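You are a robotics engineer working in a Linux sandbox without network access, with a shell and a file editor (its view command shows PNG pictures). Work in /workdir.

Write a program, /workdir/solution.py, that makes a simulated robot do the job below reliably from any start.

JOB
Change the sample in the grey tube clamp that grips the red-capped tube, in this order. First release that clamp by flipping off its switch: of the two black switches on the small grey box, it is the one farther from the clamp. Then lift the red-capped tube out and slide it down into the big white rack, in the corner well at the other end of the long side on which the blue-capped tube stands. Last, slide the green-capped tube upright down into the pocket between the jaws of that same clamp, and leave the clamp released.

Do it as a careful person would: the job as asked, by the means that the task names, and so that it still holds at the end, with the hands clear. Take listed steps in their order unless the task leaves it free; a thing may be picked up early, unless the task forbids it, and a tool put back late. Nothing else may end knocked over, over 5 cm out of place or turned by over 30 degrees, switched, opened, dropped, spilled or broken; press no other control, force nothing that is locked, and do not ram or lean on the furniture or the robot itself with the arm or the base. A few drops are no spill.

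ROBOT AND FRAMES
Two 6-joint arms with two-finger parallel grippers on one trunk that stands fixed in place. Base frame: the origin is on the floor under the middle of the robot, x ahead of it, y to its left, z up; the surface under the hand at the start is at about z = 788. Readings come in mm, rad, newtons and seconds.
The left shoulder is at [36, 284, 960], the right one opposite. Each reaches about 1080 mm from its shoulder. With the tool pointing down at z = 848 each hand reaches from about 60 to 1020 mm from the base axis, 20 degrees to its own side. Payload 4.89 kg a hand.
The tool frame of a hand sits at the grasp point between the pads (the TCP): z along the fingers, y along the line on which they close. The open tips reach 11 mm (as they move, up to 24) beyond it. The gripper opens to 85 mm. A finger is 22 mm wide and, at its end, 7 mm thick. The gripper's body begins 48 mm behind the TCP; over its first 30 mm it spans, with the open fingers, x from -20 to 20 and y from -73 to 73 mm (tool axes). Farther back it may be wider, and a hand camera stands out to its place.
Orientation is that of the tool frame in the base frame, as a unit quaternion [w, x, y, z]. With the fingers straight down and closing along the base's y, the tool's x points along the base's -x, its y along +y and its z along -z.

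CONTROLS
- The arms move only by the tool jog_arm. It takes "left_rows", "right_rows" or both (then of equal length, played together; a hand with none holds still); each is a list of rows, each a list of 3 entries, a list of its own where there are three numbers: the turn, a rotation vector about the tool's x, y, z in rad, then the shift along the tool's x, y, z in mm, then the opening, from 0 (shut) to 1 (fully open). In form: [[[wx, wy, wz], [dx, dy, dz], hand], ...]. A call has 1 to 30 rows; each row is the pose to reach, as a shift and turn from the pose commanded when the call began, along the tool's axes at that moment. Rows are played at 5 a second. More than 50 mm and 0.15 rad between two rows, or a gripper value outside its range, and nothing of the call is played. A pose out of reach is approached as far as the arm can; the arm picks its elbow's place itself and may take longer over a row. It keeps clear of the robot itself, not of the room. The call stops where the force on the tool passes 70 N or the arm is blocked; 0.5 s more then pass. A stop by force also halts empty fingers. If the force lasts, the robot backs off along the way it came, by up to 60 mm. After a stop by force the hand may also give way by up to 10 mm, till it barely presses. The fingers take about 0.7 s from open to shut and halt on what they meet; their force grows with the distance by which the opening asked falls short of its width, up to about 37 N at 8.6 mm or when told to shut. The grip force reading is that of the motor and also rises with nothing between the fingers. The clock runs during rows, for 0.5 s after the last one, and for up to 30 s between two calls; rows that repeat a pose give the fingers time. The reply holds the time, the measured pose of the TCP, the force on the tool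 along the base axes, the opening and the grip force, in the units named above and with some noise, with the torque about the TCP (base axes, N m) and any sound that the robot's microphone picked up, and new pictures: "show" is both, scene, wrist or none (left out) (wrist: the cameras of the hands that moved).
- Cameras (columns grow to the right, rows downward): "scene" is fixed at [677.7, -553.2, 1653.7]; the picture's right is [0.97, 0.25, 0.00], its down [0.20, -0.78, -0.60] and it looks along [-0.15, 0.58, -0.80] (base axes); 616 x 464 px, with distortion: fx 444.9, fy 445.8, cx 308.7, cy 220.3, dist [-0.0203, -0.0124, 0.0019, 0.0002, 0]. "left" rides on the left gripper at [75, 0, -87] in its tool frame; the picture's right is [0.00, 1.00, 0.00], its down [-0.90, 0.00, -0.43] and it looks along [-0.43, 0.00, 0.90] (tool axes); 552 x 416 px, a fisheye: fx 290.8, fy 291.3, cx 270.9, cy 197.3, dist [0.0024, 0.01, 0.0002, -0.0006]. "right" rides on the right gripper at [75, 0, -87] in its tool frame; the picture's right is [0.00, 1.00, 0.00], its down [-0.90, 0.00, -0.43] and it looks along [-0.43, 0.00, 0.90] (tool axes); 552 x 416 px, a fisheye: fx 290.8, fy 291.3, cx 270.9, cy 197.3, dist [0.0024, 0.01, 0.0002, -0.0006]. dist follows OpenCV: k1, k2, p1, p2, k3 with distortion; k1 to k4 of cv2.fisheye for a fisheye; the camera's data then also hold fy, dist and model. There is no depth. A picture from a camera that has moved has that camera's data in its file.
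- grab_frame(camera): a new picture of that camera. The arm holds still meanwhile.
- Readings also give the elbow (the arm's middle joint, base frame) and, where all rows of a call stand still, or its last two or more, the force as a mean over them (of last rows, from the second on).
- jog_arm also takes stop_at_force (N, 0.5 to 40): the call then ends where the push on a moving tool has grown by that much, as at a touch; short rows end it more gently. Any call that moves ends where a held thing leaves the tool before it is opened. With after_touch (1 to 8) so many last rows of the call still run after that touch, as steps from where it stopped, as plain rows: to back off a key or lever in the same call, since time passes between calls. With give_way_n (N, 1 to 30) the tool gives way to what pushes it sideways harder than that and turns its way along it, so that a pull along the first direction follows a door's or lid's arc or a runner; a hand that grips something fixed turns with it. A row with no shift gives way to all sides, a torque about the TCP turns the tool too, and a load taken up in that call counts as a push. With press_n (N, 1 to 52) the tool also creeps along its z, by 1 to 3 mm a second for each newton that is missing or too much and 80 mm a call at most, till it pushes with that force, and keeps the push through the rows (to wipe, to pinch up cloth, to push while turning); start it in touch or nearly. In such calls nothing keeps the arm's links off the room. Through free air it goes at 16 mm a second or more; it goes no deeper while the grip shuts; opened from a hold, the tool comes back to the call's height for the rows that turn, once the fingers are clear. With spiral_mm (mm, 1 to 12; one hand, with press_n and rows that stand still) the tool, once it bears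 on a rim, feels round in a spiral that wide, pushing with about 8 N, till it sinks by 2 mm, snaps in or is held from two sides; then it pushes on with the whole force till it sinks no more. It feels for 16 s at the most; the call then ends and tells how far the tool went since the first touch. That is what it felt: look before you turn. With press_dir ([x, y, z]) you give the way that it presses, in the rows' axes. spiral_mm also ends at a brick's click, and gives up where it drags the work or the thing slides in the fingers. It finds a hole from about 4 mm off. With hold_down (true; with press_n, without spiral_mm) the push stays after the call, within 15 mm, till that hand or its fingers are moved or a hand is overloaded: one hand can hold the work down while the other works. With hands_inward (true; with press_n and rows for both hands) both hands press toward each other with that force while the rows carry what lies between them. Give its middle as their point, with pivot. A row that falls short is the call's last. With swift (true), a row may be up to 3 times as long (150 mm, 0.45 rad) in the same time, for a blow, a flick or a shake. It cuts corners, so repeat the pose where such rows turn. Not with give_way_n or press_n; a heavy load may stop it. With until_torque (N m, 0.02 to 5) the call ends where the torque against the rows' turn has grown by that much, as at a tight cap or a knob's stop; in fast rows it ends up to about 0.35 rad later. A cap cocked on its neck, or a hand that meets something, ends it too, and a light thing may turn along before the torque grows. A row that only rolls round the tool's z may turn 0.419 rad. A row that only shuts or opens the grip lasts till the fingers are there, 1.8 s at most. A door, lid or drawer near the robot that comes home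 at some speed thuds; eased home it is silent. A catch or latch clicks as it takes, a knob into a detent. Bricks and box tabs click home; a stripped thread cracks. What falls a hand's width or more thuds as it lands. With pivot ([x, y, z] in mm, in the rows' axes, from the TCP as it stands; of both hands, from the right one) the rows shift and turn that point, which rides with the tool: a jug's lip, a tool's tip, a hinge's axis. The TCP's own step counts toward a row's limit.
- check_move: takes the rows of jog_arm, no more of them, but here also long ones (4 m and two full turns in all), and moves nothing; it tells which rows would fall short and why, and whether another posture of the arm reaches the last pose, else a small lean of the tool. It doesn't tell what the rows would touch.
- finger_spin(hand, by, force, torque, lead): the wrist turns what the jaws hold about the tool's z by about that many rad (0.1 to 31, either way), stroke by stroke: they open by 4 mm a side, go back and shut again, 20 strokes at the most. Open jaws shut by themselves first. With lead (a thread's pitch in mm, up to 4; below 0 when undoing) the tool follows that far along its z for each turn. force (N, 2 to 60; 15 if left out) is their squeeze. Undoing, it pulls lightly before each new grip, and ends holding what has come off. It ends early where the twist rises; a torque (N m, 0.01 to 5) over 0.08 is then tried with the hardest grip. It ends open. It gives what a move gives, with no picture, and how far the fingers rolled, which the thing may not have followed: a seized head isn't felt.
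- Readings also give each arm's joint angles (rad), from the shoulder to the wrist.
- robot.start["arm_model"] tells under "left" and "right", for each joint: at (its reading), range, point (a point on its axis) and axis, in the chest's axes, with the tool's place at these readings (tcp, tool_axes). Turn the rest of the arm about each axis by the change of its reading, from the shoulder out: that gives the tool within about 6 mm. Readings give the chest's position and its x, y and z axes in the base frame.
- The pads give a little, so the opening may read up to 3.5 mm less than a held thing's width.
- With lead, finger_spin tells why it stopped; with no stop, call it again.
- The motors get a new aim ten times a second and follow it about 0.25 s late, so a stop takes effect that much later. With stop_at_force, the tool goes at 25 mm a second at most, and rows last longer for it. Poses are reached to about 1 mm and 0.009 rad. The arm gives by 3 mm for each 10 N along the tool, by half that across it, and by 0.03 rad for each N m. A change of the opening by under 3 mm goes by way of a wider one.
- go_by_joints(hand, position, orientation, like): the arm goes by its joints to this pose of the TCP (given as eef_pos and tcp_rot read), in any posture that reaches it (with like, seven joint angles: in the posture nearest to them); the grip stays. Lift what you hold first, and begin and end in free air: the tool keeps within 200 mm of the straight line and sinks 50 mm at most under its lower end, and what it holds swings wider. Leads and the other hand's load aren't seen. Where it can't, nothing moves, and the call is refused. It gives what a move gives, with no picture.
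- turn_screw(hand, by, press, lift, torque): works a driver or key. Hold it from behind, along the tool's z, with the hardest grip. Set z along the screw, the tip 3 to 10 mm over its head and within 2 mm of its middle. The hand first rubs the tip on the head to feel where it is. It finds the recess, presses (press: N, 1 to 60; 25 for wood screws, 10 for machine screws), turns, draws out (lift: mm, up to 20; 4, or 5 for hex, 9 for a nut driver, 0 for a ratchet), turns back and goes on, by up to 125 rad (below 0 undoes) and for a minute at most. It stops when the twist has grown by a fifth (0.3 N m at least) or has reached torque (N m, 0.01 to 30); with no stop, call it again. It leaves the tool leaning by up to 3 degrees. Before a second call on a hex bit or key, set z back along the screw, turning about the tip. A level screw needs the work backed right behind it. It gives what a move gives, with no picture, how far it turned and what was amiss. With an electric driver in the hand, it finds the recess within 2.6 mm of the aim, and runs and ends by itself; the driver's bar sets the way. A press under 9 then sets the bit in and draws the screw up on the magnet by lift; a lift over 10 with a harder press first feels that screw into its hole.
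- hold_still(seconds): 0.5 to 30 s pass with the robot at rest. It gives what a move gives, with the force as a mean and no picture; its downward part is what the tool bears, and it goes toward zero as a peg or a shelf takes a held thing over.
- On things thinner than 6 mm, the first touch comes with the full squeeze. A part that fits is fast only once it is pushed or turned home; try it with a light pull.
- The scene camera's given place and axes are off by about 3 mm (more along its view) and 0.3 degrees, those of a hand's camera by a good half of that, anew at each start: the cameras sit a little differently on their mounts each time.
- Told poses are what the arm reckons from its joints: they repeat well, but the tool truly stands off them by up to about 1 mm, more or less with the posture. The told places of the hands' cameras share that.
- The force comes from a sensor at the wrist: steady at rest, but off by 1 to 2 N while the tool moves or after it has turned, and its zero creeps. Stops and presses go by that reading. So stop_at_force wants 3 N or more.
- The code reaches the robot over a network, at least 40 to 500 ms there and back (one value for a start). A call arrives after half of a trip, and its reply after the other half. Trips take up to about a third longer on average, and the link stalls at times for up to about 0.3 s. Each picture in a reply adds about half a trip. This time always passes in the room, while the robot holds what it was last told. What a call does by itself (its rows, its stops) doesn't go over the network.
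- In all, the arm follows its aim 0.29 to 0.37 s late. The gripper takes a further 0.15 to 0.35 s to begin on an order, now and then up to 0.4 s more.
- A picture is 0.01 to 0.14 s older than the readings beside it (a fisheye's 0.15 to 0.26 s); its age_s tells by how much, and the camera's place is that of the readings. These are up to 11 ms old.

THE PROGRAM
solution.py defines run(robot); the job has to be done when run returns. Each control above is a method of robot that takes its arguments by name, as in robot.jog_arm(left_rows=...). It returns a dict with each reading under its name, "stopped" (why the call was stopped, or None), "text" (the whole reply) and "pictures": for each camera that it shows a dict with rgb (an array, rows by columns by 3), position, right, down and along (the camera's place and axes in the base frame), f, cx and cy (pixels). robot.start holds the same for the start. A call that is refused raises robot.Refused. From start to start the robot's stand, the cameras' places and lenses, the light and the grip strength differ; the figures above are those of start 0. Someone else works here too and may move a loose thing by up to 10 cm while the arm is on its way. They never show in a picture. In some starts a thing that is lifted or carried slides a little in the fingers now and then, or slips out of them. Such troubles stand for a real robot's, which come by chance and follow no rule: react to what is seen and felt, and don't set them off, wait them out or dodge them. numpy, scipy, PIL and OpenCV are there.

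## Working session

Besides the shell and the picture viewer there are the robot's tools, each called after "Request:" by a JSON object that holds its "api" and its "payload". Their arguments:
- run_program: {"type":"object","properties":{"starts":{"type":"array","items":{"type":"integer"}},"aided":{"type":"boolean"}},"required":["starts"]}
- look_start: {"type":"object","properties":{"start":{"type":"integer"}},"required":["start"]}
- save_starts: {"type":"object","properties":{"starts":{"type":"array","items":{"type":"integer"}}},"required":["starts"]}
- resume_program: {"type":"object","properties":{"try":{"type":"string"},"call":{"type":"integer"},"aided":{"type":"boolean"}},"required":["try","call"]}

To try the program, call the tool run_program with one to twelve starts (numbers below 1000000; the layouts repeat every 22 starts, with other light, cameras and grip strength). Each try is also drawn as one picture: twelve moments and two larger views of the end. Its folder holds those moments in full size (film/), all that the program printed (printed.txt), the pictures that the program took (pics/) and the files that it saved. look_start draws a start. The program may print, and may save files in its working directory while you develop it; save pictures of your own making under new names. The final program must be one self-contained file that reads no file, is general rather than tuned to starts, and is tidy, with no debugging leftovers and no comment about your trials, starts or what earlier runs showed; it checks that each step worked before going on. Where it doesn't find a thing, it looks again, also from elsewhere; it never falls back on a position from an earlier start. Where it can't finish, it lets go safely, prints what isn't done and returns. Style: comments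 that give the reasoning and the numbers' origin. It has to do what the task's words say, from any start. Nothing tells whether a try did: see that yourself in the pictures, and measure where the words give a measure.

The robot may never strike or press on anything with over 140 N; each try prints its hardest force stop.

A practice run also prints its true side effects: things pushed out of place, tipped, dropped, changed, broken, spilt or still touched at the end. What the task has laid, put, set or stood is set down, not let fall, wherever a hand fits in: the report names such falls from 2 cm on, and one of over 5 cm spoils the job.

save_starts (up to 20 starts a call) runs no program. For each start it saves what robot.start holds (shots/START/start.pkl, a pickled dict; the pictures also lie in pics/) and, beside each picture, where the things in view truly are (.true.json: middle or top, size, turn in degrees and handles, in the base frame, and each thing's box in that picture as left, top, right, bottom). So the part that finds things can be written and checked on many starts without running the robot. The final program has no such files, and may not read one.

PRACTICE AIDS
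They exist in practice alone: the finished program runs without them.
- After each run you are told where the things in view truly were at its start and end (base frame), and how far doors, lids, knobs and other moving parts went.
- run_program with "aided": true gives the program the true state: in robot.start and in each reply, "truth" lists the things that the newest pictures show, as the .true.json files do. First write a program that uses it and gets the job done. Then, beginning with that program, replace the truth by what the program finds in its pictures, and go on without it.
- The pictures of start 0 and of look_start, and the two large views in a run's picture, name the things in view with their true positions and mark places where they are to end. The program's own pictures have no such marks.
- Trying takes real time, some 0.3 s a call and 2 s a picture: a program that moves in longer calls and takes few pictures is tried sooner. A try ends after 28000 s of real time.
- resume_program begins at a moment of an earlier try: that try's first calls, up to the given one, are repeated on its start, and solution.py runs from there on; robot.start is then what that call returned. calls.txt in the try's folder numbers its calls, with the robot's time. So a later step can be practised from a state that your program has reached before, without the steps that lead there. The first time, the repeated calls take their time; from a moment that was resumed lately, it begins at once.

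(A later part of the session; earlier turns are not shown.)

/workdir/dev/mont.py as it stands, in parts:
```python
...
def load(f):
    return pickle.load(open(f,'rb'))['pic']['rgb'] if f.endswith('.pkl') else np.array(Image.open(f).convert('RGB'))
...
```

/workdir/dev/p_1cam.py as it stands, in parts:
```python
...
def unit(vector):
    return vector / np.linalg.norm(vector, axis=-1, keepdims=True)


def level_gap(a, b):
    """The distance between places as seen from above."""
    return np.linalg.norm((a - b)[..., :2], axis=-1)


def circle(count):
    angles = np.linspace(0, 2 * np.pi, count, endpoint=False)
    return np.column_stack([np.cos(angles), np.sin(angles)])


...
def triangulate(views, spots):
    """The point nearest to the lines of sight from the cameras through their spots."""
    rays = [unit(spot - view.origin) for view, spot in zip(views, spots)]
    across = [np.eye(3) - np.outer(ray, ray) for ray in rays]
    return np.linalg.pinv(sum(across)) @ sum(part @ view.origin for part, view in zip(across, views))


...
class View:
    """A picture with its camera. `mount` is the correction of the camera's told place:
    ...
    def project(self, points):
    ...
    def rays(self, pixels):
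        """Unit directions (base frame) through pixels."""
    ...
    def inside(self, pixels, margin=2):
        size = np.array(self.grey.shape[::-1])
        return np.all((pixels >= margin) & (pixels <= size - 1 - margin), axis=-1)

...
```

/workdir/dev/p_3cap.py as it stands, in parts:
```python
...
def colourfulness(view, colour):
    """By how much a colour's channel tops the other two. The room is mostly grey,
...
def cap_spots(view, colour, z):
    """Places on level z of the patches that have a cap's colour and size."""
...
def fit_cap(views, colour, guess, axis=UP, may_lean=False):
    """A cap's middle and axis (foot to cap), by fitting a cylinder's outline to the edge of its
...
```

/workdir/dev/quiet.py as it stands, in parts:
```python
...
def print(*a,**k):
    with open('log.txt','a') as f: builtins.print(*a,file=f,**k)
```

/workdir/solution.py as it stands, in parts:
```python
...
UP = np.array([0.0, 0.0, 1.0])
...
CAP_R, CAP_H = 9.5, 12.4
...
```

View /tmp/m.png

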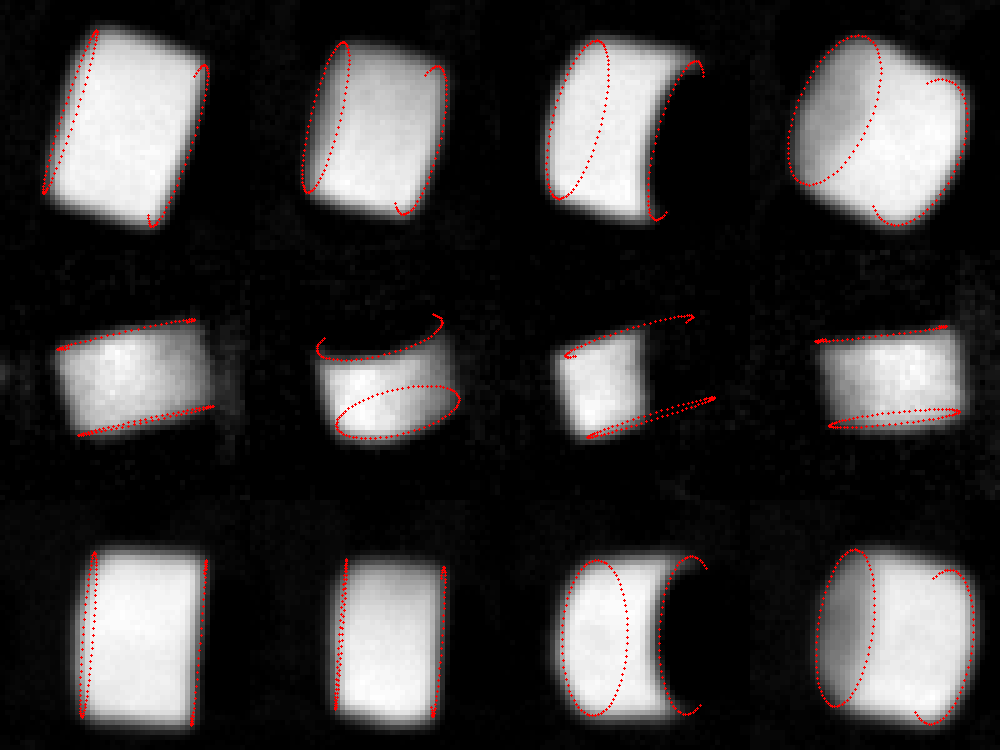

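```bash
cd /workdir && cat dev/t_cap.py | head -30; cat > /tmp/reg.py <<'EOF'
def cap_cover(origin, rays, centre, axis):
    start = origin - centre
    climb = rays @ axis
    drift = rays - np.outer(climb, axis)
    slant = np.linalg.norm(drift, axis=1) + 1e-9
    nearest = -(drift @ start) / slant ** 2
    gap = np.abs(np.cross(drift, axis) @ start) / slant
    half = np.sqrt(np.maximum(CAP_R ** 2 - gap ** 2, 0)) / slant
    enters, leaves = (start @ axis + (nearest + way) * climb for way in (-half, half))
    within = np.min([CAP_R - gap, (enters + CAP_H / 2) * slant,
                     (CAP_H / 2 - np.minimum(enters, leaves)) * slant], axis=0)
    return 0.5 + 0.5 * np.tanh(within / 0.6)

def cap_patch(view, colour, guess):
    strength = colourfulness(view, colour)
    reach = int(2 * CAP_R * view.focal[0] / np.linalg.norm(guess - view.origin))
    pixels = np.mgrid[-reach:reach, -reach:reach].reshape(2, -1).T + view.project(guess).astype(int)
    pixels = pixels[view.inside(pixels)]
    own, around = (image[pixels[:, 1], pixels[:, 0]] for image in (strength, ndimage.maximum_filter(strength, 5)))
    share = own / np.maximum(around, max(15, 0.45 * own.max(initial=0)))
    return view.origin, view.rays(pixels), np.clip((share - 0.2) / 0.55, 0, 1)

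def fit_reg(views, colour, guess, axis=UP, may_lean=False):
    patches = [cap_patch(view, colour, guess) for view in views]
    def pose(values):
        return values[:3], unit(values[3:]) if may_lean else axis
    def misses(values):
        return np.concatenate([cap_cover(origin, rays, *pose(values)) - seen for origin, rays, seen in patches])
    fit = least_squares(misses, np.r_[guess, 10 * axis] if may_lean else guess, max_nfev=30, ftol=1e-5)
    return *pose(fit.x), 2 * fit.cost / max(sum(seen.sum() for *_, seen in patches), 1)
EOF
cat > dev/t_lie.py <<'EOF'
import pickle,time
for f in ('1cam','3cap'): exec(open(f'dev/p_{f}.py').read())
exec(open('/tmp/reg.py').read())
np.set_printoptions(precision=2,suppress=True,linewidth=200)
for s in range(6):
  for c in (0,1):
    if (s,c) in ((1,1),(2,1)): continue
    D=[pickle.load(open(f'runs/013_start{s}/d{c}_{k}.pkl','rb')) for k in (0,1,3,4)]
    V=[View(d['pic'],d['mount']) for d in D]; cap=D[0]['cap']
    tube=min((np.array(t['centre']) for d in D for t in d['truth'] if t['name']=='sample tube'),key=lambda p:abs(np.linalg.norm(p-cap)-24))
    ax=unit(cap-tube)
    sp=[min(cap_spots(v,c,857),key=lambda p:level_gap(p,cap)) for v in V[:2]]
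    g=triangulate(V[:2],sp); t=time.time()
    p0,a,m=fit_cap(V[:2],c,g)
    p,a,m=fit_reg(V[:2],c,g)
    print(s,c,'outl',p0-cap,'reg',p-cap,'%.3f'%m,end=' ')
    R=sorted((fit_reg(V,c,g,a0,True) for a0 in [UP,*circle(6)@np.eye(3)[:2]]),key=lambda r:r[2])
    print('free',R[0][0]-cap,[(int(np.degrees(np.arccos(r[1]@ax))),round(float(r[2]),3)) for r in R[:5]],'%.1fs'%(time.time()-t))
EOF
python3 dev/t_lie.py
```

```text
import pickle,glob,time,sys
exec(''.join(open(f).read() for f in sorted(glob.glob('dev/p_[1-4]*.py'))))
np.set_printoptions(precision=1,suppress=True,linewidth=200)
M=pickle.load(open('dev/mounts.pkl','rb'))
f=lambda a:'('+' '.join('%.1f'%v for v in a)+')'
for d in sorted(glob.glob('runs/007_start*')):
    K={n:pickle.load(open(f'{d}/{n}.pkl','rb')) for n in ['o0','ct','c0','rt','r0','r1','r2','gt','g0','g1','g2','e0','sw0','sw1','sw2']}
    V={n:View(K[n]['pic'],M[d] if n[0]!='s' else None) for n in K}
    pk=np.array([t for t in K['o0']['truth'] if t['name']=='tube clamp pocket'][0]['top'])
    r=fit_rack(V['o0'],find_rack(V['o0'],np.array([770,-100,RACK_Z]))); r=fit_rack(V['ct'],r); idx,_=r.nearest_well(pk+[-6,79,0])
    P=r.well(idx)-[-5.6,79,840]
    def cap(ns,col,z,**k):
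        s=cap_spots(V[ns[0]],col,z+P[2]); s=min(s,key=lambda p:np.linalg.norm(p[:2]-K[ns[0]]['p'][:2]))
        return fit_cap([V[n] for n in ns],col,s,**k)
    a,e=cap(['ct','c0'],RED,861); b,e2=cap(['rt','r0'],RED,856); a1,_=cap(['ct'],RED,861); a2,_=cap(['c0'],RED,861)
    q,sc=fit_pocket(V['e0'],np.r_[a[:2],P[2]+822])
    rg=fit_rack(V['g0'],r); g,e3=cap(['gt','g0'],GREEN,857); w=rg.well(rg.nearest_well(g)[0])
    print(d[-7:],'held',f(a-P),'%.2f'%e,'z1 %.1f %.1f'%(a1[2]-P[2],a2[2]-P[2]),'free',f(b-P),'pocket',f((q-P)[:2]),'%.2f'%sc,'green',f(g-w),'%.2f'%e3)
    o=[]
    for n,col in [('r1',RED),('r2',RED),('g1',GREEN),('g2',GREEN)]:
        c,e=fit_cap([V[n]],col,K[n]['p']+[0,0,P[2]-14]); o.append(n+f(c-K[n]['p']-[0,0,P[2]])+'%.2f'%e)
    sw=np.array([pk[0]-178,pk[1]+502,ROCKER_Z])
    s,c,dr=find_switch_box(V['sw2'],sw+[5,5,0],(70,70)); side=np.cross(dr,UP)
    m=find_off_mark(V['sw2'],c+21*side); ms=find_off_mark.dbg
    print('     ',*o,'box %.2f'%s,f((c-sw)[:2]),f(dr[:2]),'O',f((m-sw)[:2]),'%.2f'%ms)
0 0 outl [-0.81 -0.57 -0.  ] reg [-0.85 -0.57  0.26] 0.007 free [-0.76 -0.76 -0.01] [(0, 0.009), (3, 0.011), (11, 0.031), (64, 0.049), (64, 0.049)] 3.8s
0 1 outl [ 0.36  0.82 -1.08] reg [ 0.1  -0.24 -1.42] 0.180 free [-0.02 -0.53 -0.04] [(3, 0.017), (3, 0.017), (5, 0.018), (5, 0.018), (25, 0.169)] 3.6s
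1 0 outl [ 0.58 -0.55  0.89] reg [ 0.54 -0.53  1.04] 0.007 free [ 0.73 -0.73  0.41] [(1, 0.009), (1, 0.009), (1, 0.01), (63, 0.051), (31, 0.073)] 3.5s
2 0 outl [ 0.32 -0.48  1.63] reg [ 0.3  -0.48  1.76] 0.009 free [ 0.49 -0.43  0.95] [(1, 0.011), (4, 0.018), (8, 0.022), (17, 0.044), (62, 0.055)] 3.5s
3 0 outl [-0.4  -0.35  0.37] reg [-0.43 -0.3   0.58] 0.007 free [-0.49 -0.18  0.85] [(1, 0.009), (3, 0.012), (13, 0.031), (63, 0.052), (58, 0.057)] 3.7s
3 1 outl [-1.09 -0.2   1.05] reg [-1.05 -0.18  1.49] 0.015 free [-0.96 -0.15  1.2 ] [(1, 0.013), (1, 0.013), (1, 0.013), (3, 0.015), (2, 0.016)] 3.7s
4 0 outl [-0.38  1.71  0.21] reg [-0.42  1.66  0.5 ] 0.011 free [-0.46  1.73  0.84] [(1, 0.025), (2, 0.028), (5, 0.029), (61, 0.066), (25, 0.079)] 3.3s
4 1 outl [-2.08  0.83 -0.07] reg [ 0.18  1.14 -1.9 ] 0.333 free [-0.89  0.75  1.96] [(3, 0.134), (3, 0.134), (2, 0.137), (165, 0.165), (165, 0.184)] 4.1s
5 0 outl [0.11 0.69 1.8 ] reg [0.05 0.68 1.96] 0.009 free [0.18 0.77 1.45] [(0, 0.011), (0, 0.011), (5, 0.021), (5, 0.021), (18, 0.045)] 4.7s
5 1 outl [ 0.9   1.26 -1.26] reg [ 1.19  1.46 -0.9 ] 0.224 free [0.96 1.34 0.83] [(1, 0.014), (1, 0.014), (1, 0.014), (1, 0.014), (76, 0.241)] 3.5s
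```

```bash
cd /workdir && cat runs/012_start19/pics/038_right.json | head -c 600; echo; cat > dev/t_hand.py <<'EOF'
import pickle,glob,json
from PIL import Image
for f in ('1cam','3cap'): exec(open(f'dev/p_{f}.py').read())
exec(open('/tmp/reg.py').read())
np.set_printoptions(precision=1,suppress=True,linewidth=200)
def pic(f):
    j=json.load(open(f[:-4]+'.json')); j['rgb']=np.array(Image.open(f).convert('RGB')); return View(j)
for d in sorted(glob.glob('runs/012_start*')):
    fs=sorted(glob.glob(d+'/pics/*_right.png'))
    if len(fs)!=19: continue
    o=[]
    for col,ks in ((0,(10,11)),(1,(16,17))):
        R=[]
        for k in ks:
            v=pic(fs[k]); g=v.origin+[75,0,-101]
            p,a,m=fit_reg([v],col,g); R.append((p-g,m))
        sight=unit(np.array([75,0,-101.])); ch=R[1][0]-R[0][0]
        o.append('%s along %.1f across %.1f y %.1f m %.3f %.3f'%(R[0][0],ch@sight,ch@np.cross(sight,[0,1,0]),ch[1],R[0][1],R[1][1]))
    print(d[9:],*o)
EOF
python3 dev/t_hand.py
```

```text
{"position": [610.3, -310.1, 959.7], "right": [-0.0026, 1.0, 0.0018], "down": [0.9037, 0.0015, 0.4281], "along": [0.4281, 0.0028, -0.9037], "f": 290.8, "cx": 270.9, "cy": 197.3, "fy": 291.3, "dist": [0.0024, 0.01, 0.0002, -0.0006], "model": "fisheye", "age_s": 0.204}
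start122 [-0.3 -1.8 -3.7] along 1.2 across -0.2 y 0.1 m 0.019 0.021 [ 1.3 -1.7 -4.8] along -1.9 across 0.2 y 0.1 m 0.012 0.016
start19 [ 2.8  2.1 -5.6] along 0.5 across -0.1 y 0.1 m 0.026 0.017 [ 1.8  2.2 -5.2] along -0.1 across 0.0 y -0.0 m 0.010 0.010
start20 [-0.6 -1.5 -1.9] along 1.6 across -0.2 y 0.0 m 0.030 0.027 [-1.  -1.4 -2.1] along -0.8 across 0.2 y 0.1 m 0.017 0.021
start21 [ 1.1 -2.7 -3.9] along 0.7 across -0.1 y 0.2 m 0.018 0.016 [ 1.1 -2.5 -2.7] along 0.5 across -0.1 y -0.1 m 0.012 0.016
start2777 [-0.3 -0.3 -3.3] along 2.4 across -0.2 y -0.1 m 0.029 0.020 [-0.1 -0.4 -4.7] along -0.0 across -0.0 y -0.0 m 0.018 0.023
start31415 [ 0.6 -1.6 -0. ] along 1.1 across -0.1 y 0.1 m 0.022 0.018 [ 0.2 -1.3  0.4] along 0.4 across 0.1 y -0.1 m 0.019 0.012
start345 [-0.8 -0.6 -2.3] along 0.7 across -0.2 y 0.1 m 0.025 0.028 [-1.3 -0.6 -1.5] along -0.6 across -0.0 y -0.0 m 0.026 0.019
start500123 [-0.5 -0.2 -3.3] along 1.8 across -0.2 y 0.1 m 0.011 0.011 [ 0.5 -0.2 -3.6] along 0.8 across -0.2 y -0.1 m 0.016 0.015
```

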